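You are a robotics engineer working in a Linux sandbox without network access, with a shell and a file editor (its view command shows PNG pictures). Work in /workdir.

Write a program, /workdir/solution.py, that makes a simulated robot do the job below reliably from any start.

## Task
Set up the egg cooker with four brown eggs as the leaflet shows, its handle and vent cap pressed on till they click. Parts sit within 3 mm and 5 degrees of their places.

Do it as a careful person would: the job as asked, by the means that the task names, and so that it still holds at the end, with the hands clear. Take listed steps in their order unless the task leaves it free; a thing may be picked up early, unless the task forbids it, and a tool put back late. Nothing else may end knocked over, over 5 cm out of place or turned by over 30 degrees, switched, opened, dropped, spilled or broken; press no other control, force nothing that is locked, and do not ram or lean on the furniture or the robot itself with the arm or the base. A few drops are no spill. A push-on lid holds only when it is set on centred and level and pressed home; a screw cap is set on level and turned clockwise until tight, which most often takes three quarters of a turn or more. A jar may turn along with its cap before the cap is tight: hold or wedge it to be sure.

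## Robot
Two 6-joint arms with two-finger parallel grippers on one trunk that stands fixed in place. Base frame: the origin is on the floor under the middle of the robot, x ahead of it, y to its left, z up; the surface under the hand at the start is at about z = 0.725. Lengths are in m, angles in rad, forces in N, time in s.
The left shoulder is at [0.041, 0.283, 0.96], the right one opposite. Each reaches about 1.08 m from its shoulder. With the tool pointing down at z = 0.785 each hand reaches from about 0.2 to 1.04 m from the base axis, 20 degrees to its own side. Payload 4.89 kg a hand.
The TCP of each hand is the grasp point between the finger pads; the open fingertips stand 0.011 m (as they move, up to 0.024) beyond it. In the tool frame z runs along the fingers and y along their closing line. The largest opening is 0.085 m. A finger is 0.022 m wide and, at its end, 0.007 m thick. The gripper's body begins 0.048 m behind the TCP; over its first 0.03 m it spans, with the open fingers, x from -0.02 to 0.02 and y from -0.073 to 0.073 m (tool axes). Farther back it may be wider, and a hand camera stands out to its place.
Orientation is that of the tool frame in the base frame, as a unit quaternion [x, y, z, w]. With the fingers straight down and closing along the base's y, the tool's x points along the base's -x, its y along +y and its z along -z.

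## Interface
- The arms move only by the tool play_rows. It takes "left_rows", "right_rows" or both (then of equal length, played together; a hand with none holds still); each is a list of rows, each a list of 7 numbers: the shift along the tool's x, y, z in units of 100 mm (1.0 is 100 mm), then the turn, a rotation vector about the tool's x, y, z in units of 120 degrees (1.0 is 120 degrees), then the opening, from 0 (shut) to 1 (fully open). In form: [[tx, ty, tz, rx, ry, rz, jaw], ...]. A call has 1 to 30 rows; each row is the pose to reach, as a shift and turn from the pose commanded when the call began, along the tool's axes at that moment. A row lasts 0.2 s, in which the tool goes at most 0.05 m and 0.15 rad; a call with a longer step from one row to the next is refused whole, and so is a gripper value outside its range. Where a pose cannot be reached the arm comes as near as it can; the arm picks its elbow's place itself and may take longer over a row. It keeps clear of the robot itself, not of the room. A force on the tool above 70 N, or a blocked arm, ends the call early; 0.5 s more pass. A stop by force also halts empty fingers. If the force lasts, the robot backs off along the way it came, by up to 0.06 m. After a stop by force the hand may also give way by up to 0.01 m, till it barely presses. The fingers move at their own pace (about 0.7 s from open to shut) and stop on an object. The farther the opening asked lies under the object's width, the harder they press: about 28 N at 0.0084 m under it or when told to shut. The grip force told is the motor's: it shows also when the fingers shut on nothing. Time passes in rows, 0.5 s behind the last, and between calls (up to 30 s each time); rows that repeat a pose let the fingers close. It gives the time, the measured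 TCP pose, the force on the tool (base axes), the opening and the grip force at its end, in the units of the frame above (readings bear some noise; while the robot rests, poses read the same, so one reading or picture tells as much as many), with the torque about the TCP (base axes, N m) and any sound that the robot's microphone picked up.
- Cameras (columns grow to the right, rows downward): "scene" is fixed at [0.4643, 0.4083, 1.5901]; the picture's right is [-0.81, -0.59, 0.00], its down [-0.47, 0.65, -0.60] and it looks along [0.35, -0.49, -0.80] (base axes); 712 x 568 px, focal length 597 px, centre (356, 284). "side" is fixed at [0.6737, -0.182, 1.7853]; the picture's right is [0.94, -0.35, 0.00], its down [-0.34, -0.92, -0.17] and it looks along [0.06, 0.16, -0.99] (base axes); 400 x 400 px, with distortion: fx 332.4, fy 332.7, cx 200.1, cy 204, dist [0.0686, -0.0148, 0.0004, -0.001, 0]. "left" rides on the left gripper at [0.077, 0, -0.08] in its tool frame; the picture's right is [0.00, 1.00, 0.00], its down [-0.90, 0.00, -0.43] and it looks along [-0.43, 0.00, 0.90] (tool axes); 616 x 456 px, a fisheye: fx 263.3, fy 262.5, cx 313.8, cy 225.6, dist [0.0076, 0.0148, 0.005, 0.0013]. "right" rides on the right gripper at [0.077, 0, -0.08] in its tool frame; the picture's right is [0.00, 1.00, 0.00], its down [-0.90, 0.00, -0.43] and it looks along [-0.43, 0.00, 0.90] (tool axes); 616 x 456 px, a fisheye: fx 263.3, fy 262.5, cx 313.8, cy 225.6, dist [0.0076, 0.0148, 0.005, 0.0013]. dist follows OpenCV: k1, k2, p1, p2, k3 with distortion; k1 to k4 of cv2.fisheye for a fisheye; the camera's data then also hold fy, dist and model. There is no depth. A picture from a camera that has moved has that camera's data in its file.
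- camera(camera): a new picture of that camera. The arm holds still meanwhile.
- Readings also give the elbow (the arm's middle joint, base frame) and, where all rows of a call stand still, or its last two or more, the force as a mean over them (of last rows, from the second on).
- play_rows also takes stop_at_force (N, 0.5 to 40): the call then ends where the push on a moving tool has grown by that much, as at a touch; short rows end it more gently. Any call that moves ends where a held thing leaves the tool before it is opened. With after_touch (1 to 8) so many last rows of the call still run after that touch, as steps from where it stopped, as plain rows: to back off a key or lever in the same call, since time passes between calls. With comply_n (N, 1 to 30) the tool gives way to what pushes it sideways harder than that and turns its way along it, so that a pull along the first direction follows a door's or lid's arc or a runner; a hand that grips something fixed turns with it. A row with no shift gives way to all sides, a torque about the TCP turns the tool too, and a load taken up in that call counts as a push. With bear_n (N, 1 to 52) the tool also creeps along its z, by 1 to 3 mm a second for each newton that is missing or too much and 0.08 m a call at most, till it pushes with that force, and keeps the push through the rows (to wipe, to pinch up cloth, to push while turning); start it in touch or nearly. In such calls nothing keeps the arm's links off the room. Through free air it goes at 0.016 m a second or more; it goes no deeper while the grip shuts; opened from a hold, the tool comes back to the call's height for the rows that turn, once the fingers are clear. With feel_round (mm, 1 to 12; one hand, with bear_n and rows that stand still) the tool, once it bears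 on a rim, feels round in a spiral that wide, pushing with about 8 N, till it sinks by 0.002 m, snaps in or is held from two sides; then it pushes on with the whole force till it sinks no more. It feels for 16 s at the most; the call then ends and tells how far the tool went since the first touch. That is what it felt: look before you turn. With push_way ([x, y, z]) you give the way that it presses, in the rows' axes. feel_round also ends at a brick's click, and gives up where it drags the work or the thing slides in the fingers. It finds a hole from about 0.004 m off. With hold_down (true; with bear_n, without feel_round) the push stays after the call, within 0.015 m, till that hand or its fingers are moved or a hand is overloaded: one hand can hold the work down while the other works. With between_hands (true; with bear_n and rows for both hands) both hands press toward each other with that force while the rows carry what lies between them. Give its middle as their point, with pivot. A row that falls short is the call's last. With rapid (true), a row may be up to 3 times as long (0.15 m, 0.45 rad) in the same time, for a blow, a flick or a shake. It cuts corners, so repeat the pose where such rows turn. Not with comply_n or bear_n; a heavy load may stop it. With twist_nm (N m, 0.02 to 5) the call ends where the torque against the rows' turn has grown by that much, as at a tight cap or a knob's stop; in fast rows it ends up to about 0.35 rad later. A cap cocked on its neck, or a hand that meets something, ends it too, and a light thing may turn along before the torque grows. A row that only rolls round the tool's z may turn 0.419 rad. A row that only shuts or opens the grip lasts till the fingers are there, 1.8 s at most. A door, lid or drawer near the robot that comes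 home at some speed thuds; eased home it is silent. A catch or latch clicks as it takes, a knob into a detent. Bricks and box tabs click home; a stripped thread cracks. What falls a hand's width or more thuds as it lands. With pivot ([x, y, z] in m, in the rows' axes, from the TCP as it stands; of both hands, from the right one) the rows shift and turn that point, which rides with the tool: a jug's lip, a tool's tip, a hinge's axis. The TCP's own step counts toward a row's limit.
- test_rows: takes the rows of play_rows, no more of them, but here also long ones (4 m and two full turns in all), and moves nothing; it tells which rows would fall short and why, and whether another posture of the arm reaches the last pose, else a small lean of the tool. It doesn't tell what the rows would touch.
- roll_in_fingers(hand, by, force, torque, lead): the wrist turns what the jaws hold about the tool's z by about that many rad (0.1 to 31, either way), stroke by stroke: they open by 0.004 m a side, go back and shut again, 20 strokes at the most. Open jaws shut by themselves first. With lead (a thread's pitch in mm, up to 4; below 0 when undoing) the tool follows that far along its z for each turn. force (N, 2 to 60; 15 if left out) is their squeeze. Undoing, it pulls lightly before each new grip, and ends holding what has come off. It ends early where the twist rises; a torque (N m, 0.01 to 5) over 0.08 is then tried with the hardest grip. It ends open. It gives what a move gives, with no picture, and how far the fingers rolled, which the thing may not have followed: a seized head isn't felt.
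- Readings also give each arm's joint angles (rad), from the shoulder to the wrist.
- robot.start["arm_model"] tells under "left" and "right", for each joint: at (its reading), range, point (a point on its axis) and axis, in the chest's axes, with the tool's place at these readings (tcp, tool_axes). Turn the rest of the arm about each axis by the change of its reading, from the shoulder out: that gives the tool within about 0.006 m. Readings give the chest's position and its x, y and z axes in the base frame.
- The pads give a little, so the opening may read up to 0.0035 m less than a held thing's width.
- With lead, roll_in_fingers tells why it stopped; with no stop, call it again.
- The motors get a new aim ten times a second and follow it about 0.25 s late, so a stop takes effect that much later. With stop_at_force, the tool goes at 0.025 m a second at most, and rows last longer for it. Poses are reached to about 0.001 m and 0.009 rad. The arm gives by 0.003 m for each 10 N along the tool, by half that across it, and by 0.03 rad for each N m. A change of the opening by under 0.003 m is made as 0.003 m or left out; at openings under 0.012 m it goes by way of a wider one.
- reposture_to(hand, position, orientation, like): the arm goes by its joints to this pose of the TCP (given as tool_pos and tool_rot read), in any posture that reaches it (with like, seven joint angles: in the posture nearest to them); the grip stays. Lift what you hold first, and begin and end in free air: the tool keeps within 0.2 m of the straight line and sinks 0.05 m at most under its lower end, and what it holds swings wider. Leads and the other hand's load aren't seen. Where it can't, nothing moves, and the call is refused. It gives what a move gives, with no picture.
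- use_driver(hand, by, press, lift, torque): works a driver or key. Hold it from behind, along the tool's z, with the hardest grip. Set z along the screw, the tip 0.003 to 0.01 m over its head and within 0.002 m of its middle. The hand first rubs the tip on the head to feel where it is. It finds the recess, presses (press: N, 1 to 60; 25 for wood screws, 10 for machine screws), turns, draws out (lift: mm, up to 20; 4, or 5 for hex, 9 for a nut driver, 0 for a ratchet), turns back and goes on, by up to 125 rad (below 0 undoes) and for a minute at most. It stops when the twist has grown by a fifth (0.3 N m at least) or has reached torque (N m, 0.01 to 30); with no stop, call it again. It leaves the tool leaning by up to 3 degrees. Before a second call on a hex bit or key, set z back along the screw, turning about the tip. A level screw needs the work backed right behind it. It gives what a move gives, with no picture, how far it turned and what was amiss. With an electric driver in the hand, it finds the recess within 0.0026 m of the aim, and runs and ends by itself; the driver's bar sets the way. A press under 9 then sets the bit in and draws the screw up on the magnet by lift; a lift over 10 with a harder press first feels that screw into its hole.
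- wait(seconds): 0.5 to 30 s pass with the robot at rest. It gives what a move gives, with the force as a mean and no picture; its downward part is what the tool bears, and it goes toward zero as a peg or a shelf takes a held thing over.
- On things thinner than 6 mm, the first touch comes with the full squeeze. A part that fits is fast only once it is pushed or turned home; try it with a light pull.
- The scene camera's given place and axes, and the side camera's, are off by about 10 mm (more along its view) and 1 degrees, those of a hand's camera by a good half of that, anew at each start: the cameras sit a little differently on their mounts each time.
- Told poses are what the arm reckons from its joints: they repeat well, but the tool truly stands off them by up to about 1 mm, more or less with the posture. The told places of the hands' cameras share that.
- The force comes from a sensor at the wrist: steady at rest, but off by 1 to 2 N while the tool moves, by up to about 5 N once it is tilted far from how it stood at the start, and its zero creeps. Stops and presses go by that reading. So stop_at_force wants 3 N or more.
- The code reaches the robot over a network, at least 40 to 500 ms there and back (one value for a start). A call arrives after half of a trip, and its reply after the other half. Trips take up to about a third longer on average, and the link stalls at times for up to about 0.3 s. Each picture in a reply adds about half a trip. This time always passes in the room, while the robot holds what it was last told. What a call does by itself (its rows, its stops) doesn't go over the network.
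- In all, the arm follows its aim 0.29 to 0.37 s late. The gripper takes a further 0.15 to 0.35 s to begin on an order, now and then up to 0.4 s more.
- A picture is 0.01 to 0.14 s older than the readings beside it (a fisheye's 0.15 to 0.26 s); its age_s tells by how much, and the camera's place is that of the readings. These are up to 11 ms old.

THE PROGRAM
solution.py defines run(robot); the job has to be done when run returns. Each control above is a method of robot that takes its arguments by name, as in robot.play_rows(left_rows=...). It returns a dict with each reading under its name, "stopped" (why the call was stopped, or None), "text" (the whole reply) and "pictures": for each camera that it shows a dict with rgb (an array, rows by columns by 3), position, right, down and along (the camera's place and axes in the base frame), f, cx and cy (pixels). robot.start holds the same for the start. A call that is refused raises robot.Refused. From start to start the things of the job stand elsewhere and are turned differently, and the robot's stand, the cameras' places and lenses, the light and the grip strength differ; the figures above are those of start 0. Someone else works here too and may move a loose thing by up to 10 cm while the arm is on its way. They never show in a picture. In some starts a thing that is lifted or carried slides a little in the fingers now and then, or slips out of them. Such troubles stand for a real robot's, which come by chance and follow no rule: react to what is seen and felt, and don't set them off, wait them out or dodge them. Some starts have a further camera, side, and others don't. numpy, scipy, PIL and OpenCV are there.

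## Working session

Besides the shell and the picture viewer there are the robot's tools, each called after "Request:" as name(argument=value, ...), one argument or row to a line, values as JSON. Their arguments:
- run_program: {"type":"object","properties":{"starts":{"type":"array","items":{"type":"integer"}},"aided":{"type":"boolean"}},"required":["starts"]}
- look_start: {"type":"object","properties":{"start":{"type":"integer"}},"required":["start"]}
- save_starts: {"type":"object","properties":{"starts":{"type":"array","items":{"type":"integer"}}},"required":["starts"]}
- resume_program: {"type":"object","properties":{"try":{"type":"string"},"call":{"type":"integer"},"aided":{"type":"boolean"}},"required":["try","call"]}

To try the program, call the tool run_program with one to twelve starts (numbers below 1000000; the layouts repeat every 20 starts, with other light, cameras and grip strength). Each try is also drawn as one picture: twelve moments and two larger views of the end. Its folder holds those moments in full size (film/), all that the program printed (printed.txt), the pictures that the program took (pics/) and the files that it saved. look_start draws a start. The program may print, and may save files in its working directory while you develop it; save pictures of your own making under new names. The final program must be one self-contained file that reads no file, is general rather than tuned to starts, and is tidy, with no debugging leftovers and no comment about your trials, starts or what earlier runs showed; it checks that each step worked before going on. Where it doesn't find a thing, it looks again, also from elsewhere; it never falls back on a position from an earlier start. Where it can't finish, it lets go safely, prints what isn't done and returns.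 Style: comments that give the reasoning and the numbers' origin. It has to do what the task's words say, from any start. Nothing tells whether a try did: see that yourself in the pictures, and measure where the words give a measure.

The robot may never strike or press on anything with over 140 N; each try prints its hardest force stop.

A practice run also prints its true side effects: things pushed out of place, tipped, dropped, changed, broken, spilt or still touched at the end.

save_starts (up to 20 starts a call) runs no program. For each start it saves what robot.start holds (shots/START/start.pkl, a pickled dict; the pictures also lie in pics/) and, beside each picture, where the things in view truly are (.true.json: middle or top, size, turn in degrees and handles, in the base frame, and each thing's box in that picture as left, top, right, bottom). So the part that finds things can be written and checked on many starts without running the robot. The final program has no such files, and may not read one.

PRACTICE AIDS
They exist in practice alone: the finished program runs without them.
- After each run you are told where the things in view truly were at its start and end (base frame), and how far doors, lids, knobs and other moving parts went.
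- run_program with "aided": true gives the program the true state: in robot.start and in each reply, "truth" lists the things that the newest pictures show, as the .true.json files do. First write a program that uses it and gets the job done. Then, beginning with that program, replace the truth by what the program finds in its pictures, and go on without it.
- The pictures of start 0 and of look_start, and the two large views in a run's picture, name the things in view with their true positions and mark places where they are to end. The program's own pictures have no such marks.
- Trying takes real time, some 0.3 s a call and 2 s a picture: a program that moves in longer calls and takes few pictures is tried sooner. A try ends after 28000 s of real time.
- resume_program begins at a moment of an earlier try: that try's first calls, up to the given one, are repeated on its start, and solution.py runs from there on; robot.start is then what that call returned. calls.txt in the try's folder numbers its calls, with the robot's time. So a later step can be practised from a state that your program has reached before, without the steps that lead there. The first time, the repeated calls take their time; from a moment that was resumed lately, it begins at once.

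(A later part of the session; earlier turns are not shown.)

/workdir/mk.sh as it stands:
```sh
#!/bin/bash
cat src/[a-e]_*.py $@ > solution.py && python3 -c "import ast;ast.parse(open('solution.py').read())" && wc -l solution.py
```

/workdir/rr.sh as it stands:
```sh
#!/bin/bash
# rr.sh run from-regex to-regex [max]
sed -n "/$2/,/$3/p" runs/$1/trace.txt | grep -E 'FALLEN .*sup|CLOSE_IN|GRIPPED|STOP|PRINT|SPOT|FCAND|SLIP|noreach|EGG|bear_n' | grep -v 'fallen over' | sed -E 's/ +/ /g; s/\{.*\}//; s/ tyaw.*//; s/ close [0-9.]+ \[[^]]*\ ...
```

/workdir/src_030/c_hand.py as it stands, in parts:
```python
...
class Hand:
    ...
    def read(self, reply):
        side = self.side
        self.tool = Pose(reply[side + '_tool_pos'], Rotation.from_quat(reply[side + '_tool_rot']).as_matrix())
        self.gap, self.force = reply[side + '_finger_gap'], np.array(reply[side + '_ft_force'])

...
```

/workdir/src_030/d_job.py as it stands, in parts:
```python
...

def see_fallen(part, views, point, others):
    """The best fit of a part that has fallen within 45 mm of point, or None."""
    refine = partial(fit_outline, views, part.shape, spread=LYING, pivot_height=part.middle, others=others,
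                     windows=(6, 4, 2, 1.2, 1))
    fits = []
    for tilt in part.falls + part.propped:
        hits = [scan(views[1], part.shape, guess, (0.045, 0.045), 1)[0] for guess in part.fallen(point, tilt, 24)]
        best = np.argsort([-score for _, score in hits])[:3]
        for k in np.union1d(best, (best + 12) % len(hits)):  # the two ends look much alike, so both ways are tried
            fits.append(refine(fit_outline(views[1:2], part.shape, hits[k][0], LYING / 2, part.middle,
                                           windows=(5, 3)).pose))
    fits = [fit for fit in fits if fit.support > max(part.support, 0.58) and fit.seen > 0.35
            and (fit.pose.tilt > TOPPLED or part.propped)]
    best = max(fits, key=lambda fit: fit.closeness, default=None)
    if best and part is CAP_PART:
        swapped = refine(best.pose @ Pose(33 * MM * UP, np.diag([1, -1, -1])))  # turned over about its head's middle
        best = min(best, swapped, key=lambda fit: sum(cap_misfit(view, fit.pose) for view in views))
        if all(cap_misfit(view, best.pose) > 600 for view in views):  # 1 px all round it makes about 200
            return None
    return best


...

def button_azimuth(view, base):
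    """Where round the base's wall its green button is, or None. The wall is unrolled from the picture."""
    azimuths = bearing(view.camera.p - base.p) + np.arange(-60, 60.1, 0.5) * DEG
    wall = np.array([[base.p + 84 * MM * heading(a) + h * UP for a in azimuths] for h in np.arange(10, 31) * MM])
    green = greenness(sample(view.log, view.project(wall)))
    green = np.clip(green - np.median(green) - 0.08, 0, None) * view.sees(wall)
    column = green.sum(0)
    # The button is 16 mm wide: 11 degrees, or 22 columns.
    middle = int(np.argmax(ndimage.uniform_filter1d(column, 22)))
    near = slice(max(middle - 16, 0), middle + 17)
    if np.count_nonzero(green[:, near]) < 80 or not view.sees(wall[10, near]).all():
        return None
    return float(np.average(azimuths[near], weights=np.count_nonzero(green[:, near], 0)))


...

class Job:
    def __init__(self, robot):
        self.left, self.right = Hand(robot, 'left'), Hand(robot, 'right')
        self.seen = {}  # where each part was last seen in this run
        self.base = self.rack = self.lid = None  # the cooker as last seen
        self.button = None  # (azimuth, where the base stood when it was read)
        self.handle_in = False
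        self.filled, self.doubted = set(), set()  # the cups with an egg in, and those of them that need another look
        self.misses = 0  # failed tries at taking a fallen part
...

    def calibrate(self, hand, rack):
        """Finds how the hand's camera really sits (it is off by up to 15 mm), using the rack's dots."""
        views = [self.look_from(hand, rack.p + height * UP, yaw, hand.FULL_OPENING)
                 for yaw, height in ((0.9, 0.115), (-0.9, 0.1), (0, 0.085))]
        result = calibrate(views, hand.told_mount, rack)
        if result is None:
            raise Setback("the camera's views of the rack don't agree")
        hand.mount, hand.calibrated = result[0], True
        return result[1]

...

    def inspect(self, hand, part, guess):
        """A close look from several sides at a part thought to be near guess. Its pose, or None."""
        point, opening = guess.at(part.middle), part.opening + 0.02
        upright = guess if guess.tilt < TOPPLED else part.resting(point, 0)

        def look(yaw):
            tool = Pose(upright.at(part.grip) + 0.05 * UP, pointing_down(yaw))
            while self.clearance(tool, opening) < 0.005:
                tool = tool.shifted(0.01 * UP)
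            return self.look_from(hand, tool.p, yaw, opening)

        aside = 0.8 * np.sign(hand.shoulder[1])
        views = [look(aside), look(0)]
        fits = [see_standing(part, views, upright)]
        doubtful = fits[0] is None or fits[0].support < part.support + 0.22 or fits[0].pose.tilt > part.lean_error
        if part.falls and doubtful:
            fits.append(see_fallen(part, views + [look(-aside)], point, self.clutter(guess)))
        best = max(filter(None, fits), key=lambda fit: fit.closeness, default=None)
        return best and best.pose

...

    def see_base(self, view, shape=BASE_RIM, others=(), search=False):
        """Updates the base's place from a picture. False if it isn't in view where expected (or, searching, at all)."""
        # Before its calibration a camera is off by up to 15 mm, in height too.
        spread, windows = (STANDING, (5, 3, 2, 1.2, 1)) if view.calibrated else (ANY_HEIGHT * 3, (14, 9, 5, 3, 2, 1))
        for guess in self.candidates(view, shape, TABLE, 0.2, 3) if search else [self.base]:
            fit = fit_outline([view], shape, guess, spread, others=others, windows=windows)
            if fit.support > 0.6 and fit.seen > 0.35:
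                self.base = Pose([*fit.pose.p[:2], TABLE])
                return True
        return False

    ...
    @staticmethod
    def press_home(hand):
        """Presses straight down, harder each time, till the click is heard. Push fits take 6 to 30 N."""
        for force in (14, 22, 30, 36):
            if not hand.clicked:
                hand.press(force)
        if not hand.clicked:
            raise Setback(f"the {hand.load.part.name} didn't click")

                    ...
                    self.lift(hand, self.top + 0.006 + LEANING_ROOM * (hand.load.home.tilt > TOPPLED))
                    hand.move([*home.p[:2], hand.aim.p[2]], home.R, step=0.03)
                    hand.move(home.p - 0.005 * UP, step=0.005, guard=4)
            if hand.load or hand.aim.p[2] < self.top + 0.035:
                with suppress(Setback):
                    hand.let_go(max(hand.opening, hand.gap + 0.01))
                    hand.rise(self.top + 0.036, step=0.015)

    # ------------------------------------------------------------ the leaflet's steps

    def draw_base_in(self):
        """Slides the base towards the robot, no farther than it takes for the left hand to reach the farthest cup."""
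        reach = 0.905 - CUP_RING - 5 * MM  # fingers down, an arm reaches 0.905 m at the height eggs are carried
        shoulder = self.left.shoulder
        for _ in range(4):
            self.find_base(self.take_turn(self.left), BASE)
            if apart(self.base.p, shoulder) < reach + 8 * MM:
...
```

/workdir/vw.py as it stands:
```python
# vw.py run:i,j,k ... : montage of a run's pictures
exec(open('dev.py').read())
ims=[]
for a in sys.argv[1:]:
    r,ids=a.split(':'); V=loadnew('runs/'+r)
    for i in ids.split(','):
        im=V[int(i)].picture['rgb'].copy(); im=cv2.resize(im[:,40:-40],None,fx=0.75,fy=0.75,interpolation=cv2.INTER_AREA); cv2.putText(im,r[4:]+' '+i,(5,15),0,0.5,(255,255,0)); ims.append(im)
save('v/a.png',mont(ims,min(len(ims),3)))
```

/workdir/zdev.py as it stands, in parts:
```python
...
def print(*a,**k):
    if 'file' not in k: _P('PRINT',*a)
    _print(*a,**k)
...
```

Request:
run_program(
  starts=[5,9,11,14,17,19],
  aided=true,
)

```text
start 5: the program ran to its end; ended at 1107 s after 524 calls; force stops 0; side effects: none; picture: runs/031_start5/film.png
truly, at the start (base frame, m): egg cooker base middle [0.841, -0.039, 0.757], turned -79.0 degrees; egg rack middle [0.875, 0.198, 0.745], turned -95.0 degrees; brown egg middle [0.688, 0.263, 0.767], turned -95.0 degrees; brown egg middle [0.763, 0.256, 0.767], turned -95.0 degrees; brown egg middle [0.681, 0.189, 0.767], turned -95.0 degrees; brown egg middle [0.756, 0.182, 0.767], turned -95.0 degrees; dome lid middle [0.811, -0.303, 0.786], turned -94.0 degrees; rack handle middle [0.66, -0.232, 0.769], turned -94.0 degrees; steam vent cap middle [0.653, -0.341, 0.745], turned -94.0 degrees; grey prep board middle [0.751, -0.298, 0.735], turned -94.0 degrees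; white prep board middle [0.802, 0.215, 0.741], turned -95.0 degrees
truly, at the end (base frame, m): egg cooker base middle [0.784, -0.042, 0.757], turned -81.0 degrees; egg rack middle [0.784, -0.041, 0.787], turned -81.0 degrees; brown egg middle [0.81, -0.005, 0.809], turned -42.0 degrees; brown egg middle [0.82, -0.067, 0.809], turned -131.0 degrees; brown egg middle [0.758, -0.077, 0.809], turned -40.0 degrees; brown egg middle [0.747, -0.015, 0.809], turned -47.0 degrees; dome lid middle [0.785, -0.042, 0.834], turned -95.0 degrees; rack handle middle [0.784, -0.041, 0.823], turned 119.0 degrees; steam vent cap middle [0.785, -0.042, 0.891], turned -94.0 degrees; grey prep board middle [0.751, -0.298, 0.735], turned -94.0 degrees; white prep board middle [0.802, 0.215, 0.741], turned -95.0 degrees; yellow beaker middle [0.885, -0.55, 0.769], turned -90.0 degrees
handle into the rack: dropped on purpose
The handle has fallen over.
handle into the rack: the handle is no longer where it was seen
The handle has fallen over.
egg 4 into its cup: dropped on purpose
The egg has fallen over.
egg 4 into its cup: the egg doesn't stand upright in its cup
The egg cooker is set up.

start 9: the program ran to its end; ended at 775 s after 395 calls; force stops 0; side effects: none; picture: runs/031_start9/film.png
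truly, at the start (base frame, m): egg cooker base middle [0.782, -0.05, 0.757], turned -99.0 degrees; egg rack middle [0.839, 0.18, 0.745], turned -86.0 degrees; brown egg middle [0.644, 0.213, 0.767], turned -86.0 degrees; brown egg middle [0.719, 0.219, 0.767], turned -86.0 degrees; brown egg middle [0.649, 0.139, 0.767], turned -86.0 degrees; brown egg middle [0.724, 0.144, 0.767], turned -86.0 degrees; dome lid middle [0.875, -0.328, 0.786], turned -92.0 degrees; rack handle middle [0.722, -0.263, 0.769], turned -92.0 degrees; steam vent cap middle [0.719, -0.373, 0.745], turned -92.0 degrees; white prep board middle [0.764, 0.185, 0.741], turned -86.0 degrees; grey prep board middle [0.815, -0.326, 0.735], turned -92.0 degrees
truly, at the end (base frame, m): egg cooker base middle [0.782, -0.05, 0.757], turned -99.0 degrees; egg rack middle [0.783, -0.05, 0.787], turned -99.0 degrees; brown egg middle [0.819, -0.024, 0.809], turned -43.0 degrees; brown egg middle [0.809, -0.087, 0.809], turned -139.0 degrees; brown egg middle [0.747, -0.076, 0.809], turned -49.0 degrees; brown egg middle [0.757, -0.014, 0.809], turned -153.0 degrees; dome lid middle [0.782, -0.051, 0.834], turned -92.0 degrees; rack handle middle [0.783, -0.05, 0.823], turned 51.0 degrees; steam vent cap middle [0.782, -0.051, 0.891], turned -92.0 degrees; white prep board middle [0.764, 0.185, 0.741], turned -86.0 degrees; grey prep board middle [0.815, -0.326, 0.735], turned -92.0 degrees; yellow beaker middle [0.885, -0.55, 0.769], turned -90.0 degrees
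rack into the base: the rack is off its place
handle into the rack: dropped on purpose
The handle has fallen over.
egg 4 into its cup: dropped on purpose
The egg has fallen over.
The egg has fallen over.
The egg cooker is set up.

start 11: the program ran to its end; ended at 1157 s after 508 calls; force stops 0; side effects: none; picture: runs/031_start11/film.png
truly, at the start (base frame, m): egg cooker base middle [0.788, -0.055, 0.757], turned -99.0 degrees; egg rack middle [0.884, 0.181, 0.745], turned -87.0 degrees; brown egg middle [0.689, 0.217, 0.767], turned -87.0 degrees; brown egg middle [0.763, 0.221, 0.767], turned -87.0 degrees; brown egg middle [0.693, 0.142, 0.767], turned -87.0 degrees; brown egg middle [0.768, 0.146, 0.767], turned -87.0 degrees; dome lid middle [0.836, -0.323, 0.786], turned -102.0 degrees; rack handle middle [0.696, -0.232, 0.769], turned -102.0 degrees; steam vent cap middle [0.674, -0.34, 0.745], turned -102.0 degrees; grey prep board middle [0.777, -0.311, 0.735], turned -102.0 degrees; yellow beaker middle [0.885, -0.55, 0.769], turned -90.0 degrees; white prep board middle [0.808, 0.186, 0.741], turned -87.0 degrees; green beaker middle [0.98, -0.505, 0.769], turned -90.0 degrees
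truly, at the end (base frame, m): egg cooker base middle [0.773, -0.055, 0.757], turned -99.0 degrees; egg rack middle [0.774, -0.056, 0.787], turned -99.0 degrees; brown egg middle [0.8, -0.092, 0.809], turned -141.0 degrees; brown egg middle [0.811, -0.03, 0.809], turned -50.0 degrees; brown egg middle [0.75, 0.097, 0.754], turned -35.0 degrees; brown egg middle [0.768, 0.146, 0.767], turned -87.0 degrees; dome lid middle [0.836, -0.323, 0.786], turned -102.0 degrees; rack handle middle [0.774, -0.056, 0.823], turned -167.0 degrees; steam vent cap middle [0.674, -0.34, 0.745], turned -102.0 degrees; grey prep board middle [0.777, -0.311, 0.735], turned -102.0 degrees; white prep board middle [0.808, 0.186, 0.741], turned -87.0 degrees; yellow beaker middle [0.885, -0.55, 0.769], turned -90.0 degrees
handle into the rack: dropped on purpose
The handle has fallen over.
The handle has fallen over.
egg 2 into its cup: dropped on purpose
egg 2 into its cup: a finger touched something beside the egg
egg 2 into its cup: a finger touched something beside the egg
egg 2 into its cup: a finger touched something beside the egg
egg 3 into its cup: a finger touched something beside the egg
egg 3 into its cup: a finger touched something beside the egg
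egg 3 into its cup: a finger touched something beside the egg
egg 3 into its cup: a finger touched something beside the egg
egg 3 into its cup: a finger touched something beside the egg
egg 3 into its cup: a finger touched something beside the egg
egg 3 into its cup: a finger touched something beside the egg
egg 3 into its cup: a finger touched something beside the egg
Stopped: too many setbacks. Not done: egg 3 into its cup, egg 4 into its cup, eggs checked, rack centred, lid onto the base, vent cap onto the lid

start 14: the program ran to its end; ended at 1900 s after 843 calls; force stops 0; side effects: none; picture: runs/031_start14/film.png
truly, at the start (base frame, m): egg cooker base middle [0.853, -0.05, 0.757], turned -92.0 degrees; egg rack middle [0.878, 0.212, 0.745], turned -97.0 degrees; brown egg middle [0.693, 0.284, 0.767], turned -97.0 degrees; brown egg middle [0.768, 0.274, 0.767], turned -97.0 degrees; brown egg middle [0.683, 0.21, 0.767], turned -97.0 degrees; brown egg middle [0.758, 0.2, 0.767], turned -97.0 degrees; dome lid middle [0.88, -0.296, 0.786], turned -86.0 degrees; rack handle middle [0.721, -0.247, 0.769], turned -86.0 degrees; steam vent cap middle [0.729, -0.356, 0.745], turned -86.0 degrees; white prep board middle [0.805, 0.232, 0.741], turned -97.0 degrees; grey prep board middle [0.82, -0.3, 0.735], turned -86.0 degrees
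truly, at the end (base frame, m): egg cooker base middle [0.776, -0.053, 0.757], turned -94.0 degrees; egg rack middle [0.778, -0.052, 0.787], turned -94.0 degrees; brown egg middle [0.811, -0.022, 0.809], turned -57.0 degrees; brown egg middle [0.807, -0.085, 0.809], turned -147.0 degrees; brown egg middle [0.744, -0.081, 0.809], turned -60.0 degrees; brown egg middle [0.82, 0.053, 0.745], turned 90.0 degrees; dome lid middle [0.88, -0.296, 0.786], turned -86.0 degrees; rack handle middle [0.778, -0.052, 0.823], turned 123.0 degrees; steam vent cap middle [0.729, -0.356, 0.745], turned -86.0 degrees; white prep board middle [0.805, 0.232, 0.741], turned -97.0 degrees; grey prep board middle [0.82, -0.3, 0.735], turned -86.0 degrees; yellow beaker middle [0.889, -0.552, 0.769], turned -89.0 degrees
handle into the rack: dropped on purpose
The handle has fallen over.
The handle has fallen over.
handle into the rack: the hand touched something on its way down
The handle has fallen over.
handle into the rack: a finger touched something beside the handle
The handle has fallen over.
The handle has fallen over.
egg 4 into its cup: dropped on purpose
The egg has fallen over.
egg 4 into its cup: the egg didn't come down on the table
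The egg has fallen over.
egg 4 into its cup: the egg didn't come down on the table
The egg has fallen over.
egg 4 into its cup: the egg didn't come down on the table
The egg has fallen over.
egg 4 into its cup: the egg didn't come down on the table
The egg has fallen over.
egg 4 into its cup: the egg didn't come down on the table
The egg has fallen over.
egg 4 into its cup: the egg didn't come down on the table
The egg has fallen over.
egg 4 into its cup: the egg didn't come down on the table
Stopped: too many setbacks. Not done: egg 4 into its cup, eggs checked, rack centred, lid onto the base, vent cap onto the lid

start 17: the program ran to its end; ended at 1828 s after 865 calls; force stops 0; side effects: none; picture: runs/031_start17/film.png
truly, at the start (base frame, m): egg cooker base middle [0.864, -0.014, 0.757], turned -80.0 degrees; egg rack middle [0.895, 0.237, 0.745], turned -91.0 degrees; brown egg middle [0.703, 0.287, 0.767], turned -91.0 degrees; brown egg middle [0.778, 0.286, 0.767], turned -91.0 degrees; brown egg middle [0.702, 0.212, 0.767], turned -91.0 degrees; brown egg middle [0.777, 0.211, 0.767], turned -91.0 degrees; dome lid middle [0.811, -0.304, 0.786], turned -89.0 degrees; rack handle middle [0.656, -0.246, 0.769], turned -89.0 degrees; steam vent cap middle [0.657, -0.356, 0.745], turned -89.0 degrees; white prep board middle [0.82, 0.248, 0.741], turned -91.0 degrees; grey prep board middle [0.751, -0.304, 0.735], turned -89.0 degrees; yellow beaker middle [0.885, -0.55, 0.769], turned -90.0 degrees
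truly, at the end (base frame, m): egg cooker base middle [0.798, -0.017, 0.757], turned -82.0 degrees; egg rack middle [0.799, -0.018, 0.787], turned -80.0 degrees; brown egg middle [0.763, 0.008, 0.809], turned -136.0 degrees; brown egg middle [0.835, -0.044, 0.809], turned -126.0 degrees; brown egg middle [0.825, 0.019, 0.809], turned -36.0 degrees; brown egg middle [0.773, -0.054, 0.809], turned -36.0 degrees; dome lid middle [0.798, -0.018, 0.834], turned -89.0 degrees; rack handle middle [0.799, -0.018, 0.823], turned 104.0 degrees; steam vent cap middle [0.798, -0.018, 0.891], turned -89.0 degrees; grey prep board middle [0.751, -0.304, 0.735], turned -89.0 degrees; white prep board middle [0.82, 0.248, 0.741], turned -91.0 degrees; yellow beaker middle [0.886, -0.55, 0.769], turned -90.0 degrees
handle into the rack: dropped on purpose
The handle has fallen over.
The handle has fallen over.
handle into the rack: the handle is no longer where it was seen
The handle has fallen over.
handle into the rack: the handle is no longer where it was seen
The handle has fallen over.
The handle has fallen over.
handle into the rack: the hand touched something on its way down
The handle has fallen over.
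handle into the rack: the handle is no longer where it was seen
The handle has fallen over.
The handle has fallen over.
egg 2 into its cup: dropped on purpose
The egg has fallen over.
The egg cooker is set up.

start 19: the program ran to its end; ended at 1415 s after 541 calls; force stops 0; side effects: none; picture: runs/031_start19/film.png
truly, at the start (base frame, m): egg cooker base middle [0.819, -0.056, 0.757], turned -77.0 degrees; egg rack middle [0.864, 0.231, 0.745], turned -84.0 degrees; brown egg middle [0.668, 0.259, 0.767], turned -84.0 degrees; brown egg middle [0.743, 0.267, 0.767], turned -84.0 degrees; brown egg middle [0.676, 0.185, 0.767], turned -84.0 degrees; brown egg middle [0.75, 0.192, 0.767], turned -84.0 degrees; dome lid middle [0.83, -0.314, 0.786], turned -87.0 degrees; rack handle middle [0.672, -0.262, 0.769], turned -87.0 degrees; steam vent cap middle [0.678, -0.372, 0.745], turned -87.0 degrees; white prep board middle [0.789, 0.234, 0.741], turned -84.0 degrees; grey prep board middle [0.77, -0.317, 0.735], turned -87.0 degrees
truly, at the end (base frame, m): egg cooker base middle [0.772, -0.061, 0.757], turned -81.0 degrees; egg rack middle [0.773, -0.061, 0.787], turned -85.0 degrees; brown egg middle [0.668, 0.259, 0.767], turned -84.0 degrees; brown egg middle [0.743, 0.267, 0.767], turned -84.0 degrees; brown egg middle [0.676, 0.185, 0.767], turned -84.0 degrees; brown egg middle [0.75, 0.192, 0.767], turned -84.0 degrees; dome lid middle [0.83, -0.314, 0.786], turned -87.0 degrees; rack handle middle [0.795, -0.456, 0.733], turned -105.0 degrees; steam vent cap middle [0.678, -0.372, 0.745], turned -87.0 degrees; grey prep board middle [0.77, -0.317, 0.735], turned -87.0 degrees; white prep board middle [0.789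, 0.234, 0.741], turned -84.0 degrees; yellow beaker middle [0.885, -0.55, 0.769], turned -90.0 degrees
handle into the rack: dropped on purpose
The handle has fallen over.
handle into the rack: the handle didn't click
The handle has fallen over.
handle into the rack: the handle didn't click
The handle has fallen over.
Stopped: the handle can't be found. Not done: handle into the rack, egg 1 into its cup, egg 2 into its cup, egg 3 into its cup, egg 4 into its cup, eggs checked, rack centred, lid onto the base, vent cap onto the lid
```

```bash
cd /workdir && ./mk.sh >/dev/null; echo "== 14"; ./rr.sh 031_start14 'DROP egg' 'END' 22; echo "== 19"; ./rr.sh 031_start19 'DROP handle' 'END' 60; grep HOLD runs/031_start19/trace.txt | grep handle | sed -E 's/ +/ /g' | cut -c1-110
```

```text
== 14
1102.2 PRINT egg 4 into its cup: dropped on purpose
1116.0 EGG 3 None 
1131.2 FALLEN egg [195, 196, 197] sup 0.94 tilt 80.5 to 7.0| err[-0.0 -0.2 0.6] ttilt 78
1163.7 SPOT 199 [830 444 650 444 800 444]
1163.7 CLOSE_IN egg yaw -83 lean 12 clear 7
1180.0 GRIPPED egg lean 180
1197.3 PRINT egg 4 into its cup: the egg didn't come down on the table
1212.7 play l 5 [797.6 53.0 754.5] e [-0.5 0.2 5.2] F [0.9 0.4 -1.0] gap 54.4  STOP 
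1229.3 EGG 3 None 
1244.6 FALLEN egg [207, 208, 209] sup 0.96 tilt 79.4 to 6.5| err[0.0 -0.5 0.3] ttilt 78
1278.3 SPOT 211 [830 444 650 444 800 444]
1278.3 CLOSE_IN egg yaw -83 lean 12 clear 8
1294.1 GRIPPED egg lean 180
1311.6 PRINT egg 4 into its cup: the egg didn't come down on the table
1327.0 play l 5 [800.7 52.9 754.3] e [0.5 -0.3 6.1] F [1.4 0.1 -0.4] gap 54.4  STOP 
1343.6 EGG 3 None 
1358.5 FALLEN egg [219, 220, 221] sup 0.99 tilt 79.3 to 6.6| err[-0.1 0.1 0.3] ttilt 78
1390.2 SPOT 223 [830 444 650 444 800 444]
1390.2 CLOSE_IN egg yaw -83 lean 12 clear 8
1405.9 GRIPPED egg lean 180
1423.4 PRINT egg 4 into its cup: the egg didn't come down on the table
1438.9 play l 5 [804.2 53.6 752.7] e [-0.3 0.1 3.7] F [1.9 0.1 -0.7] gap 54.4  STOP 
== 19
 135.1 PRINT handle into the rack: dropped on purpose
 225.0 FCAND 41 [662 -104] [580 -132] [578 -168]
 265.1 FALLEN handle [42, 43, 44] sup 0.84 tilt 88.4 to 151.3| err[0.2 -1.5 1.3] ttilt 87
 279.1 SPOT 46 [770 -354 770 -324 770 -294]
 279.1 CLOSE_IN handle yaw 151 lean 45 clear 6
 299.5 GRIPPED handle lean 43
 410.1 play r 10 [755.6 -63.7 857.8] e [0.4 0.1 2.8] F [2.3 -0.3 -0.5] gap 18.9  STOP 
 413.2 play r 5 [753.2 -62.7 848.2] e [-2.4 1.0 -9.6] F [-5.3 1.0 11.4] gap 18.4  
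 416.4 play r 5 [755.2 -64.1 833.1] e [1.4 -1.3 -15.3] F [1.5 -0.8 2.5] gap 18.4  
 419.7 play r 5 [755.7 -63.5 817.6] e [0.2 -0.1 -24.8] F [1.3 -1.1 5.7] gap 18.9  
 423.0 play r 5 [755.6 -62.8 815.7] e [-0.3 0.6 -14.2] F [-0.7 0.8 25.3] gap 18.9  
 424.3 PRINT handle into the rack: the handle didn't click
 442.9 play r 14 [659.6 -92.0 795.5] e [0.5 0.1 54.7] F [1.9 0.8 -2.0] gap 18.9  STOP 
 547.5 FCAND 82 [655 -92] [703 -26] [583 74] [653 82] [581 34]
 587.4 FALLEN handle [83, 84, 85] sup 0.79 tilt 88.1 to 152.7| err[-0.2 -0.7 1.3] ttilt 87
 598.6 SPOT 87 [770 -354 770 -324 770 -294]
 598.6 CLOSE_IN handle yaw 153 lean 45 clear 14
 618.2 GRIPPED handle lean 43
 728.6 play r 10 [762.6 -63.0 847.8] e [0.2 0.1 1.0] F [2.2 -0.1 0.7] gap 18.9  STOP 
 731.0 play r 5 [762.1 -62.7 847.5] e [-0.5 0.3 -0.3] F [-2.8 -0.8 13.7] gap 18.9  
 734.3 play r 5 [761.2 -62.0 846.9] e [-1.1 0.7 -0.7] F [-4.1 0.0 21.3] gap 18.9  
 737.5 play r 5 [761.1 -61.9 843.0] e [-0.4 0.1 -4.0] F [-5.4 0.8 23.6] gap 18.4  
 740.7 play r 5 [759.9 -62.0 835.3] e [-1.7 0.2 -7.9] F [-7.1 -1.3 22.8] gap 18.4  
 742.0 PRINT handle into the rack: the handle didn't click
 757.9 play r 30 [653.9 -89.7 827.5] e [0.2 -0.5 29.1] F [1.8 1.2 -2.6] gap 18.4  STOP 
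 860.6 FCAND 125 [668 -104] [582 108] [704 -28] [580 62] [724 -116]
 900.9 FALLEN handle [126, 127, 128] sup 0.84 tilt 87.9 to 135.7| err[-0.1 -0.4 1.3] ttilt 87
 914.9 SPOT 130 [770 -354 770 -324 770 -294]
 914.9 CLOSE_IN handle yaw 46 lean 0 clear 3
 932.1 GRIPPED handle lean 180
 949.4 play r 15 [793.4 -456.6 749.1] e [0.7 0.3 11.7] F [-1.3 0.1 0.5] gap 68.1  STOP 
1056.0 FCAND 148
1088.9 FCAND 149 [865 -1] [717 -109] [783 -25] [811 -127]
1160.0 FCAND 156 [642 -191] [682 -189]
1230.9 FCAND 163 [864 -187] [582 -195] [832 -189] [580 -251]
1306.7 FCAND 170 [776 27] [744 17]
1340.0 FCAND 171
1400.6 PRINT Stopped: the handle can't be found. Not done: handle into the rack, egg 1 into its cup, egg 2 into its cup,
 309.8 HOLD handle [36.4 -0.3 62.9] tilt 136.6 to 179.7 | err[-15.3 -1.7 -5.4] ttilt 35 tyaw 256
 313.6 HOLD handle [36.4 -0.3 62.9] tilt 136.6 to 179.7 | err[-14.9 -1.5 -5.1] ttilt 35 tyaw 256
 319.1 HOLD handle [36.4 -0.3 62.9] tilt 136.6 to 179.7 | err[-14.6 -1.5 -5.3] ttilt 35 tyaw 256
 324.0 HOLD handle [36.4 -0.3 62.9] tilt 136.6 to 179.7 | err[-14.3 -1.7 -5.2] ttilt 35 tyaw 256
 327.8 HOLD handle [36.4 -0.3 62.9] tilt 136.6 to 179.7 | err[-14.8 -1.4 -5.5] ttilt 35 tyaw 256
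 333.6 HOLD handle [36.4 -0.3 62.9] tilt 136.6 to 179.7 | err[-15.1 -1.6 -4.9] ttilt 34 tyaw 256
 340.5 HOLD handle [36.4 -0.3 62.9] tilt 136.6 to 179.7 | err[-15.4 -1.6 -5.3] ttilt 35 tyaw 256
 347.2 HOLD handle [36.4 -0.3 62.9] tilt 136.6 to 179.7 | err[-15.5 -1.6 -5.0] ttilt 35 tyaw 256
 354.0 HOLD handle [36.4 -0.3 62.9] tilt 136.6 to 179.7 | err[-15.1 -1.1 -4.8] ttilt 34 tyaw 256
 360.8 HOLD handle [36.4 -0.3 62.9] tilt 136.6 to 179.7 | err[-14.8 -1.5 -5.1] ttilt 34 tyaw 256
 367.7 HOLD handle [36.4 -0.3 62.9] tilt 136.6 to 179.7 | err[-14.9 -1.8 -5.6] ttilt 34 tyaw 256
 374.5 HOLD handle [36.4 -0.3 62.9] tilt 136.6 to 179.7 | err[-15.2 -1.5 -5.4] ttilt 34 tyaw 256
 379.3 HOLD handle [36.4 -0.3 62.9] tilt 136.6 to 179.7 | err[-15.1 -1.1 -5.4] ttilt 34 tyaw 256
 383.7 HOLD handle [36.4 -0.3 62.9] tilt 136.6 to 179.7 | err[-14.9 -1.6 -5.2] ttilt 34 tyaw 256
 389.4 HOLD handle [36.4 -0.3 62.9] tilt 136.6 to 179.7 | err[-14.7 -1.4 -5.3] ttilt 34 tyaw 256
 396.4 HOLD handle [36.4 -0.3 62.9] tilt 136.6 to 179.7 | err[-15.3 -1.0 -5.3] ttilt 34 tyaw 256
 403.2 HOLD handle [36.4 -0.3 62.9] tilt 136.6 to 179.7 | err[-15.0 -0.9 -5.7] ttilt 35 tyaw 255
 410.1 HOLD handle [37.1 0.5 57.8] tilt 138.4 to -179.8 | err[-19.8 -1.0 -2.7] ttilt 34 tyaw 256
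 628.6 HOLD handle [35.0 -0.1 62.5] tilt 137.0 to 179.8 | err[-9.2 -1.2 -0.9] ttilt 20 tyaw 260
 632.1 HOLD handle [36.5 0.8 59.4] tilt 139.6 to -179.4 | err[-13.6 -0.5 0.6] ttilt 20 tyaw 260
 637.3 HOLD handle [36.5 0.8 59.4] tilt 139.6 to -179.4 | err[-14.2 -0.5 0.4] ttilt 17 tyaw 260
 641.1 HOLD handle [36.5 0.8 59.4] tilt 139.6 to -179.4 | err[-14.0 -0.4 1.1] ttilt 17 tyaw 260
 644.5 HOLD handle [36.5 0.8 59.4] tilt 139.6 to -179.4 | err[-14.2 -0.3 1.0] ttilt 17 tyaw 260
 649.2 HOLD handle [36.5 0.8 59.4] tilt 139.6 to -179.4 | err[-14.4 -0.4 0.9] ttilt 17 tyaw 260
 655.3 HOLD handle [36.5 0.8 59.4] tilt 139.6 to -179.4 | err[-13.9 -0.7 0.6] ttilt 17 tyaw 260
 661.4 HOLD handle [36.5 0.8 59.4] tilt 139.6 to -179.4 | err[-14.5 0.1 1.1] ttilt 17 tyaw 260
 667.4 HOLD handle [36.5 0.8 59.4] tilt 139.6 to -179.4 | err[-14.0 -0.5 0.6] ttilt 17 tyaw 260
 673.3 HOLD handle [36.5 0.8 59.4] tilt 139.6 to -179.4 | err[-13.8 0.1 0.6] ttilt 17 tyaw 260
 679.3 HOLD handle [36.5 0.8 59.4] tilt 139.6 to -179.4 | err[-13.7 -0.1 0.7] ttilt 17 tyaw 260
 685.4 HOLD handle [36.5 0.8 59.4] tilt 139.6 to -179.4 | err[-13.5 -0.1 0.8] ttilt 17 tyaw 260
 689.2 HOLD handle [36.5 0.8 59.4] tilt 139.6 to -179.4 | err[-14.0 0.2 0.5] ttilt 17 tyaw 260
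 692.7 HOLD handle [36.5 0.8 59.4] tilt 139.6 to -179.4 | err[-14.2 0.3 0.8] ttilt 17 tyaw 260
 697.6 HOLD handle [36.5 0.8 59.4] tilt 139.6 to -179.4 | err[-13.9 -0.3 1.2] ttilt 17 tyaw 260
 704.1 HOLD handle [34.4 0.7 53.3] tilt 139.6 to -179.4 | err[-16.1 -0.7 7.1] ttilt 17 tyaw 260
 710.3 HOLD handle [34.4 0.7 53.3] tilt 139.6 to -179.4 | err[-15.8 -0.7 7.2] ttilt 17 tyaw 260
 716.6 HOLD handle [34.4 0.7 53.3] tilt 139.6 to -179.4 | err[-16.4 -0.5 7.0] ttilt 17 tyaw 260
 722.6 HOLD handle [34.4 0.7 53.3] tilt 139.6 to -179.4 | err[-16.4 -0.2 7.1] ttilt 17 tyaw 260
 728.6 HOLD handle [34.4 0.7 53.3] tilt 139.6 to -179.4 | err[-16.1 -0.7 7.0] ttilt 17 tyaw 260
```

```bash
cd /workdir && python3 - <<'E'
import re
s=open('src/d_job.py').read()
i=s.index('def see_fallen'); j=s.index('def button_azimuth'); print(s[i:j])
i=s.index('class Job'); j=s.index('    def calibrate(self'); print(s[i:j])
i=s.index('    def inspect('); j=s.index('    def see_base('); print(s[i:j])
i=s.index('    def press_home('); j=s.index("    # ------------------------------------------------------------ the leaflet"); print(s[i:j])
E
```

```text
def see_fallen(part, views, point, others):
    """The best fit of a part that has fallen within 45 mm of point, or None."""
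    refine = partial(fit_outline, views, part.shape, spread=LYING, pivot_height=part.middle, others=others,
                     windows=(6, 4, 2, 1.2, 1))
    fits = []
    for tilt in part.falls + part.propped:
        hits = [scan(views[1], part.shape, guess, (0.045, 0.045), 1)[0] for guess in part.fallen(point, tilt, 24)]
        best = np.argsort([-score for _, score in hits])[:3]
        for k in np.union1d(best, (best + 12) % len(hits)):  # the two ends look much alike, so both ways are tried
            fits.append(refine(fit_outline(views[1:2], part.shape, hits[k][0], LYING / 2, part.middle,
                                           windows=(5, 3)).pose))
    fits = [fit for fit in fits if fit.support > max(part.support, 0.58) and fit.seen > 0.35
            and (fit.pose.tilt > TOPPLED or part.propped)]
    best = max(fits, key=lambda fit: fit.closeness, default=None)
    if best and part is CAP_PART:
        swapped = refine(best.pose @ Pose(33 * MM * UP, np.diag([1, -1, -1])))  # turned over about its head's middle
        best = min(best, swapped, key=lambda fit: sum(cap_misfit(view, fit.pose) for view in views))
        if all(cap_misfit(view, best.pose) > 600 for view in views):  # 1 px all round it makes about 200
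            return None
    return best


def clear_spots(view, middle):
    """Spots 30 mm apart round middle, those first whose surroundings show the fewest edges."""
    x, y = np.meshgrid(np.arange(-90, 91) * 2 * MM, np.arange(-105, 106) * 2 * MM)
    grid = np.stack([x, y, 0 * x], -1) + [*middle[:2], BOARD]
    flat = cv2.GaussianBlur(sample(view.log, view.project(grid)), (0, 0), 1)
    edges = np.hypot(*np.gradient(flat, axis=(0, 1))).max(-1) - 0.05  # wood grain stays under 0.05
    edges = ndimage.gaussian_filter(np.where(view.sees(grid), np.maximum(edges, 0), 0.1), 15)
    inner = np.s_[30:-30:15, 30:-30:15]
    return grid[inner].reshape(-1, 3)[np.argsort(edges[inner].ravel())[:30]]



class Job:
    def __init__(self, robot):
        self.left, self.right = Hand(robot, 'left'), Hand(robot, 'right')
        self.seen = {}  # where each part was last seen in this run
        self.base = self.rack = self.lid = None  # the cooker as last seen
        self.button = None  # (azimuth, where the base stood when it was read)
        self.handle_in = False
        self.filled, self.doubted = set(), set()  # the cups with an egg in, and those of them that need another look
        self.misses = 0  # failed tries at taking a fallen part
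        self.top = BOARD + LID.height  # of the tallest thing in the working area

    # ------------------------------------------------------------ getting about

    def go(self, hand, point, R, opening=None):
        """Takes an empty hand to a pose: up, across at a height clear of everything, and down under guard."""
        level = self.top + 0.036  # fingertips reach 24 mm beyond the TCP
        point = np.array(point, float)
        if apart(point, hand.aim.p) > 0.02:
            hand.rise(level)
            if hand.aim.axis[2] > -0.9:  # a leaning hand's camera may hang lower than its fingers
                hand.move(hand.within_reach(hand.aim.p), pointing_down(hand.yaw))
            if point[2] < level:
                hand.move([*point[:2], level], R, opening)
        if point[2] >= level:
            hand.move(point, R, opening)
        elif hand.move(point, R, opening, step=0.01, guard=5):
            hand.move(hand.aim.p + 0.03 * UP)
            raise Setback('the hand touched something on its way down')

    def clearance(self, tool, opening):
        """The least distance of a hand in that pose from the known tall things, and of its body from the boards."""
        lid = self.lid or self.seen.get('lid')
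        things = [(BASE, self.base)] + self.clutter() + [(LID, lid)] * (lid is not None)
        middles, radii = hand_spheres(tool, opening)
        distances = [shape.distance(pose, middles) for shape, pose in things]
        return np.min(distances + [np.where(radii > 0.014, middles[:, 2] - BOARD, 1)] - radii)

    def look_from(self, hand, point, yaw=0.0, opening=None):
        self.go(hand, hand.within_reach(point), pointing_down(yaw), opening)
        return hand.look()

    def park(self, hand):
        """Back over the table's near edge, on the hand's own side, where the other arm has room."""
        point = hand.shoulder * [1, 0.8, 0] + [0.5, 0, TABLE + 0.25]
        if apart(point, hand.aim.p) > 0.02 or hand.aim.p[2] < point[2] - 0.02:
            self.go(hand, point, pointing_down())

    def take_turn(self, hand):
        self.park(self.right if hand is self.left else self.left)
        return hand

    def lookouts(self, hand, last):
        """Pictures to search in: from over the last sighting, then from all over the hand's half of the table."""
        if last is not None:
            yield self.look_from(hand, [*last.p[:2], TABLE + 0.2], 0, hand.FULL_OPENING)
        side = np.sign(hand.shoulder[1])
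        for x, y, yaw in ((0.8, 0.22, 0), (0.8, 0.03, 0), (0.7, 0.35, -1.2), (0.68, 0.1, 1.2), (0.85, 0.38, 0)):
            yield self.look_from(hand, [x, side * y, TABLE + 0.23], side * yaw, hand.FULL_OPENING)

    @staticmethod
    def under(view):
        """The middle of the patch of table that a picture shows well."""
        return view.camera.p - 0.06 * view.tool.R[:, 0]

    def candidates(self, view, shape, height, least, count=4):
        """Likely places of a part that stands upright at that height."""
        hits = scan(view, shape, Pose([*self.under(view)[:2], height]), PATCH, count)
        return [pose for pose, score in hits if score > least]

    def fallen_candidates(self, view, part):
        """Likely poses of a part that has fallen over, no two at the same place."""
        guesses = [guess for tilt in part.falls or part.propped for guess in part.fallen(self.under(view), tilt, 16)]
        hits = [hit for guess in guesses for hit in scan(view, part.shape, guess, PATCH, 6)]
        poses = []
        for pose, score in sorted(hits, key=lambda hit: -hit[1]):
            if score > part.score and all(apart(pose.at(part.middle), p.at(part.middle)) > 0.03 for p in poses):
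                poses.append(pose)
        return poses

    # ------------------------------------------------------------ finding things


    def inspect(self, hand, part, guess):
        """A close look from several sides at a part thought to be near guess. Its pose, or None."""
        point, opening = guess.at(part.middle), part.opening + 0.02
        upright = guess if guess.tilt < TOPPLED else part.resting(point, 0)

        def look(yaw):
            tool = Pose(upright.at(part.grip) + 0.05 * UP, pointing_down(yaw))
            while self.clearance(tool, opening) < 0.005:
                tool = tool.shifted(0.01 * UP)
            return self.look_from(hand, tool.p, yaw, opening)

        aside = 0.8 * np.sign(hand.shoulder[1])
        views = [look(aside), look(0)]
        fits = [see_standing(part, views, upright)]
        doubtful = fits[0] is None or fits[0].support < part.support + 0.22 or fits[0].pose.tilt > part.lean_error
        if part.falls and doubtful:
            fits.append(see_fallen(part, views + [look(-aside)], point, self.clutter(guess)))
        best = max(filter(None, fits), key=lambda fit: fit.closeness, default=None)
        return best and best.pose

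    def find(self, hand, part):
        """The pose of a part that is outside the cooker. The second search takes in parts that have fallen over."""
        for thorough in (False, True):
            for view in self.lookouts(hand, self.seen.get(part.name)):
                guesses = list(filter(self.is_loose, self.candidates(view, part.shape, part.rests, part.score, 8)))[:4]
                if thorough:
                    guesses = list(filter(self.is_loose, self.fallen_candidates(view, part)))[:2] + guesses
                for guess in guesses:
                    pose = self.inspect(hand, part, guess)
                    # A fallen egg waits till last: then the tray is empty, and its cup faces the robot.
                    waits = part is EGG_PART and not thorough and len(self.filled) < 3
                    if pose and self.is_loose(pose) and not (waits and pose.tilt > TOPPLED):
                        self.seen[part.name] = pose
                        return pose
        raise Unfinished(f"the {part.name} can't be found")

    def is_loose(self, pose):
        return apart(pose.at(0.015), self.base.p) > BASE.radius

    def clutter(self, near=None):
        """What stands in the cooker; with near, also the cup or the base that may hide a part which is there."""
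        things = [(EGG, Pose(self.cup(k)[0])) for k in self.filled]
        if near and self.base and self.is_loose(near):
            things.append((BASE, self.base))
        if self.handle_in:
            things.append((HANDLE, Pose(self.rack.at(HANDLE_SEAT))))
            things += [(CUP, Pose(self.cup(k)[0])) for k in range(4) if near and apart(near.p, self.cup(k)[0]) < 0.015]
        return things


    def press_home(hand):
        """Presses straight down, harder each time, till the click is heard. Push fits take 6 to 30 N."""
        for force in (14, 22, 30, 36):
            if not hand.clicked:
                hand.press(force)
        if not hand.clicked:
            raise Setback(f"the {hand.load.part.name} didn't click")

    @staticmethod
    def release(hand, clearance):
        part = hand.load.part
        hand.let_go(hand.load.gap + min(part.opening - part.width, 0.012))
        hand.move(hand.aim.p - clearance * hand.aim.R[:, 2], step=0.015)

    def free_hands(self):
        """After a setback: sets down what a hand still holds where it was taken from, opens, and lifts clear."""
        for hand in (self.left, self.right):
            if hand.load and not hand.clicked:
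                with suppress(Setback):
                    home = hand.load.home @ hand.load.held.inverse()
                    self.lift(hand, self.top + 0.006 + LEANING_ROOM * (hand.load.home.tilt > TOPPLED))
                    hand.move([*home.p[:2], hand.aim.p[2]], home.R, step=0.03)
                    hand.move(home.p - 0.005 * UP, step=0.005, guard=4)
            if hand.load or hand.aim.p[2] < self.top + 0.035:
                with suppress(Setback):
                    hand.let_go(max(hand.opening, hand.gap + 0.01))
                    hand.rise(self.top + 0.036, step=0.015)
```

```bash
cd /workdir && f(){ sed -E 's/ +/ /g; s/\{.*\}//; s/ tyaw.*//' | cut -c1-125; }; echo == 19; sed -n '/ 279.1 CLOSE_IN/,/ 309.8 HOLD/p' runs/031_start19/trace.txt | f | head -24; echo == 14; sed -n '/1180.0 GRIPPED/,/1197.3 PRINT/p' runs/031_start14/trace.txt | f; echo == 17; grep -B2 -E 'no longer|way down' runs/031_start17/trace.txt runs/031_start5/trace.txt -h | f;  ./rr.sh 031_start17 'DROP handle' 'STEP put_egg' 40 | grep -E 'FALLEN|CLOSE'
```

```text
== 19
== 14
== 17
 425.0 look #72 call 208 right [716.0 -444.8 750.9] yaw -0
 425.0 fit handle [72] sup 0.46 seen 0.85 [647.2 -444.2 730.7] tilt 86.6 to 0.3 | err[-1.8 -0.0 -0.3] ttilt 87
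 425.0 PRINT handle into the rack: the handle is no longer where it was seen
--
 596.4 look #98 call 276 right [716.0 -444.2 752.4] yaw 0
 596.4 fit handle [98] sup 0.52 seen 0.84 [649.9 -443.7 731.1] tilt 87.0 to -0.1 | err[0.8 0.2 -0.2] ttilt 87
 596.4 PRINT handle into the rack: the handle is no longer where it was seen
--
 931.1 play r 11 [817.3 -474.8 790.3] e [0.2 -0.5 13.6] F [-0.8 -1.3 1.6] gap 32.8  STOP 
 932.1 play r 2 [817.5 -474.6 820.0] e [0.2 0.2 -0.3] F [-0.8 -1.5 0.5] gap 32.8 
 932.1 PRINT handle into the rack: the hand touched something on its way down
--
1114.6 look #174 call 488 right [802.9 -449.9 752.8] yaw -60
1114.6 fit handle [174] sup 0.53 seen 0.84 [770.6 -392.7 740.4] tilt 95.8 to -59.9 | err[0.5 0.0 -1.0] ttilt 96
1114.6 PRINT handle into the rack: the handle is no longer where it was seen
--
 310.7 look #51 call 143 right [677.4 -139.2 752.5] yaw 147
 310.7 fit handle [51] sup 0.51 seen 0.84 [736.7 -176.7 735.3] tilt 89.9 to 148.1 | err[2.9 -2.7 2.3] ttilt 87
 310.7 PRINT handle into the rack: the handle is no longer where it was seen
 203.9 FALLEN handle [40, 41, 42] sup 0.79 tilt 88.4 to 105.5| err[0.1 -0.9 -0.4] ttilt 87
 217.5 CLOSE_IN handle yaw 105 lean 12 clear 7
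 398.5 FALLEN handle [66, 67, 68] sup 0.77 tilt 86.6 to 0.0| err[-0.1 -0.3 -0.3] ttilt 87
 412.0 CLOSE_IN handle yaw 0 lean 45 clear 2
 572.2 FALLEN handle [92, 93, 94] sup 0.73 tilt 87.0 to 0.1| err[0.2 -0.4 -0.2] ttilt 87
 585.1 CLOSE_IN handle yaw 0 lean 30 clear 14
 720.0 FALLEN handle [118, 119, 120] sup 0.76 tilt 87.4 to -0.1| err[-0.1 -0.5 0.4] ttilt 87
 730.9 CLOSE_IN handle yaw -0 lean 15 clear 28
 904.4 FALLEN handle [144, 145, 146] sup 0.78 tilt 95.4 to -60.7| err[0.5 0.4 -1.1] ttilt 96
 919.0 CLOSE_IN handle yaw -61 lean 45 clear 21
1084.9 FALLEN handle [168, 169, 170] sup 0.77 tilt 95.8 to -60.4| err[0.4 0.2 -1.0] ttilt 96
1100.2 CLOSE_IN handle yaw -60 lean 30 clear 26
1263.2 FALLEN handle [194, 195, 196] sup 0.76 tilt 94.4 to -60.6| err[0.6 0.2 -1.2] ttilt 96
1277.2 CLOSE_IN handle yaw -61 lean 15 clear 29
```

```bash
cd /workdir && f(){ sed -E 's/\{.*\}//; s/ tyaw.*//' | cut -c1-125; }; echo == 19; sed -E 's/ +/ /g' runs/031_start19/trace.txt | sed -n '/279.1 CLOSE_IN/,/309.8 HOLD/p' | f | head -17; echo == 14; sed -E 's/ +/ /g' runs/031_start14/trace.txt | sed -n '/1180.0 GRIPPED/,/1197.3 PRINT/p' | f; python3 vw.py 031_start19:48,49 031_start14:199
```

```text
== 19
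 279.1 CLOSE_IN handle yaw 151 lean 45 clear 6
 286.0 play r 11 [790.2 -293.9 995.0] e [0.0 0.1 -0.0] F [-0.4 0.1 0.0] gap 84.9 
 289.3 play r 12 [634.9 -79.4 874.6] e [-0.2 0.0 0.0] F [2.3 1.5 -1.4] gap 32.4 
 294.3 play r 11 [635.0 -79.3 777.2] e [-0.1 0.1 -0.4] F [1.9 1.4 -0.9] gap 32.4  
 294.3 look #47 call 133 right [635.0 -79.3 777.2] yaw 151
 294.3 fit handle [47] sup 0.77 seen 0.75 [717.4 -123.8 733.4] tilt 88.4 to 151.8 | err[-0.6 -0.8 1.3] ttilt 87
 297.4 play r 9 [656.7 -91.1 752.1] e [0.2 0.0 -0.0] F [1.8 1.7 -1.6] gap 32.4  
 297.4 look #48 call 135 right [656.7 -91.1 752.1] yaw 151
 297.4 fit handle [48] sup 0.58 seen 0.77 [718.2 -124.8 733.3] tilt 88.4 to 151.5 | err[0.3 -1.6 1.3] ttilt 87
 299.5 play r 1 [656.6 -91.1 752.1] e [0.0 0.0 -0.0] F [1.7 1.6 -1.7] gap 18.9 
 299.5 GRIPPED handle lean 43
 303.2 play r 14 [656.9 -90.7 903.2] e [0.3 0.4 -0.2] F [1.9 1.4 -1.6] gap 18.9 
 306.5 play r 12 [657.2 -90.7 903.4] e [0.5 0.3 0.1] F [-0.4 -0.5 0.3] gap 18.9 
 309.8 play r 12 [755.8 -61.0 911.2] e [-0.1 0.4 -0.2] F [1.8 0.1 -0.8] gap 18.9 
 309.8 look #49 call 140 right [755.8 -61.0 911.2] yaw 0
 309.8 fit handle [49] sup 0.44 seen 0.71 [773.7 -59.5 840.9] lean[-1.0 -0.8] yaw -149.1 | err[-14.9 -1.0 -5.1] ttilt 35
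 309.8 fit handle [49] sup 0.47 seen 0.73 [771.1 -59.6 844.3] lean[1.5 -0.8] yaw -149.1 | err[-16.0 -1.1 -1.7] ttilt 35
== 14
1180.0 GRIPPED egg lean 180
1183.6 play l 15 [798.4 52.7 915.8] e [0.0 0.0 -0.6] F [1.0 0.1 -1.2] gap 55.9 
1187.3 play l 14 [831.0 438.6 915.3] e [1.0 0.5 -0.9] F [1.1 -0.7 -0.5] gap 55.2 
1193.8 play l 16 [830.3 437.3 774.7] e [0.3 -0.8 -0.2] F [0.8 0.0 -0.1] gap 55.2  
1197.3 play l 14 [830.6 437.3 748.5] e [0.6 -0.8 -0.4] F [0.0 0.1 -0.2] gap 55.2  
1197.3 PRINT egg 4 into its cup: the egg didn't come down on the table
```

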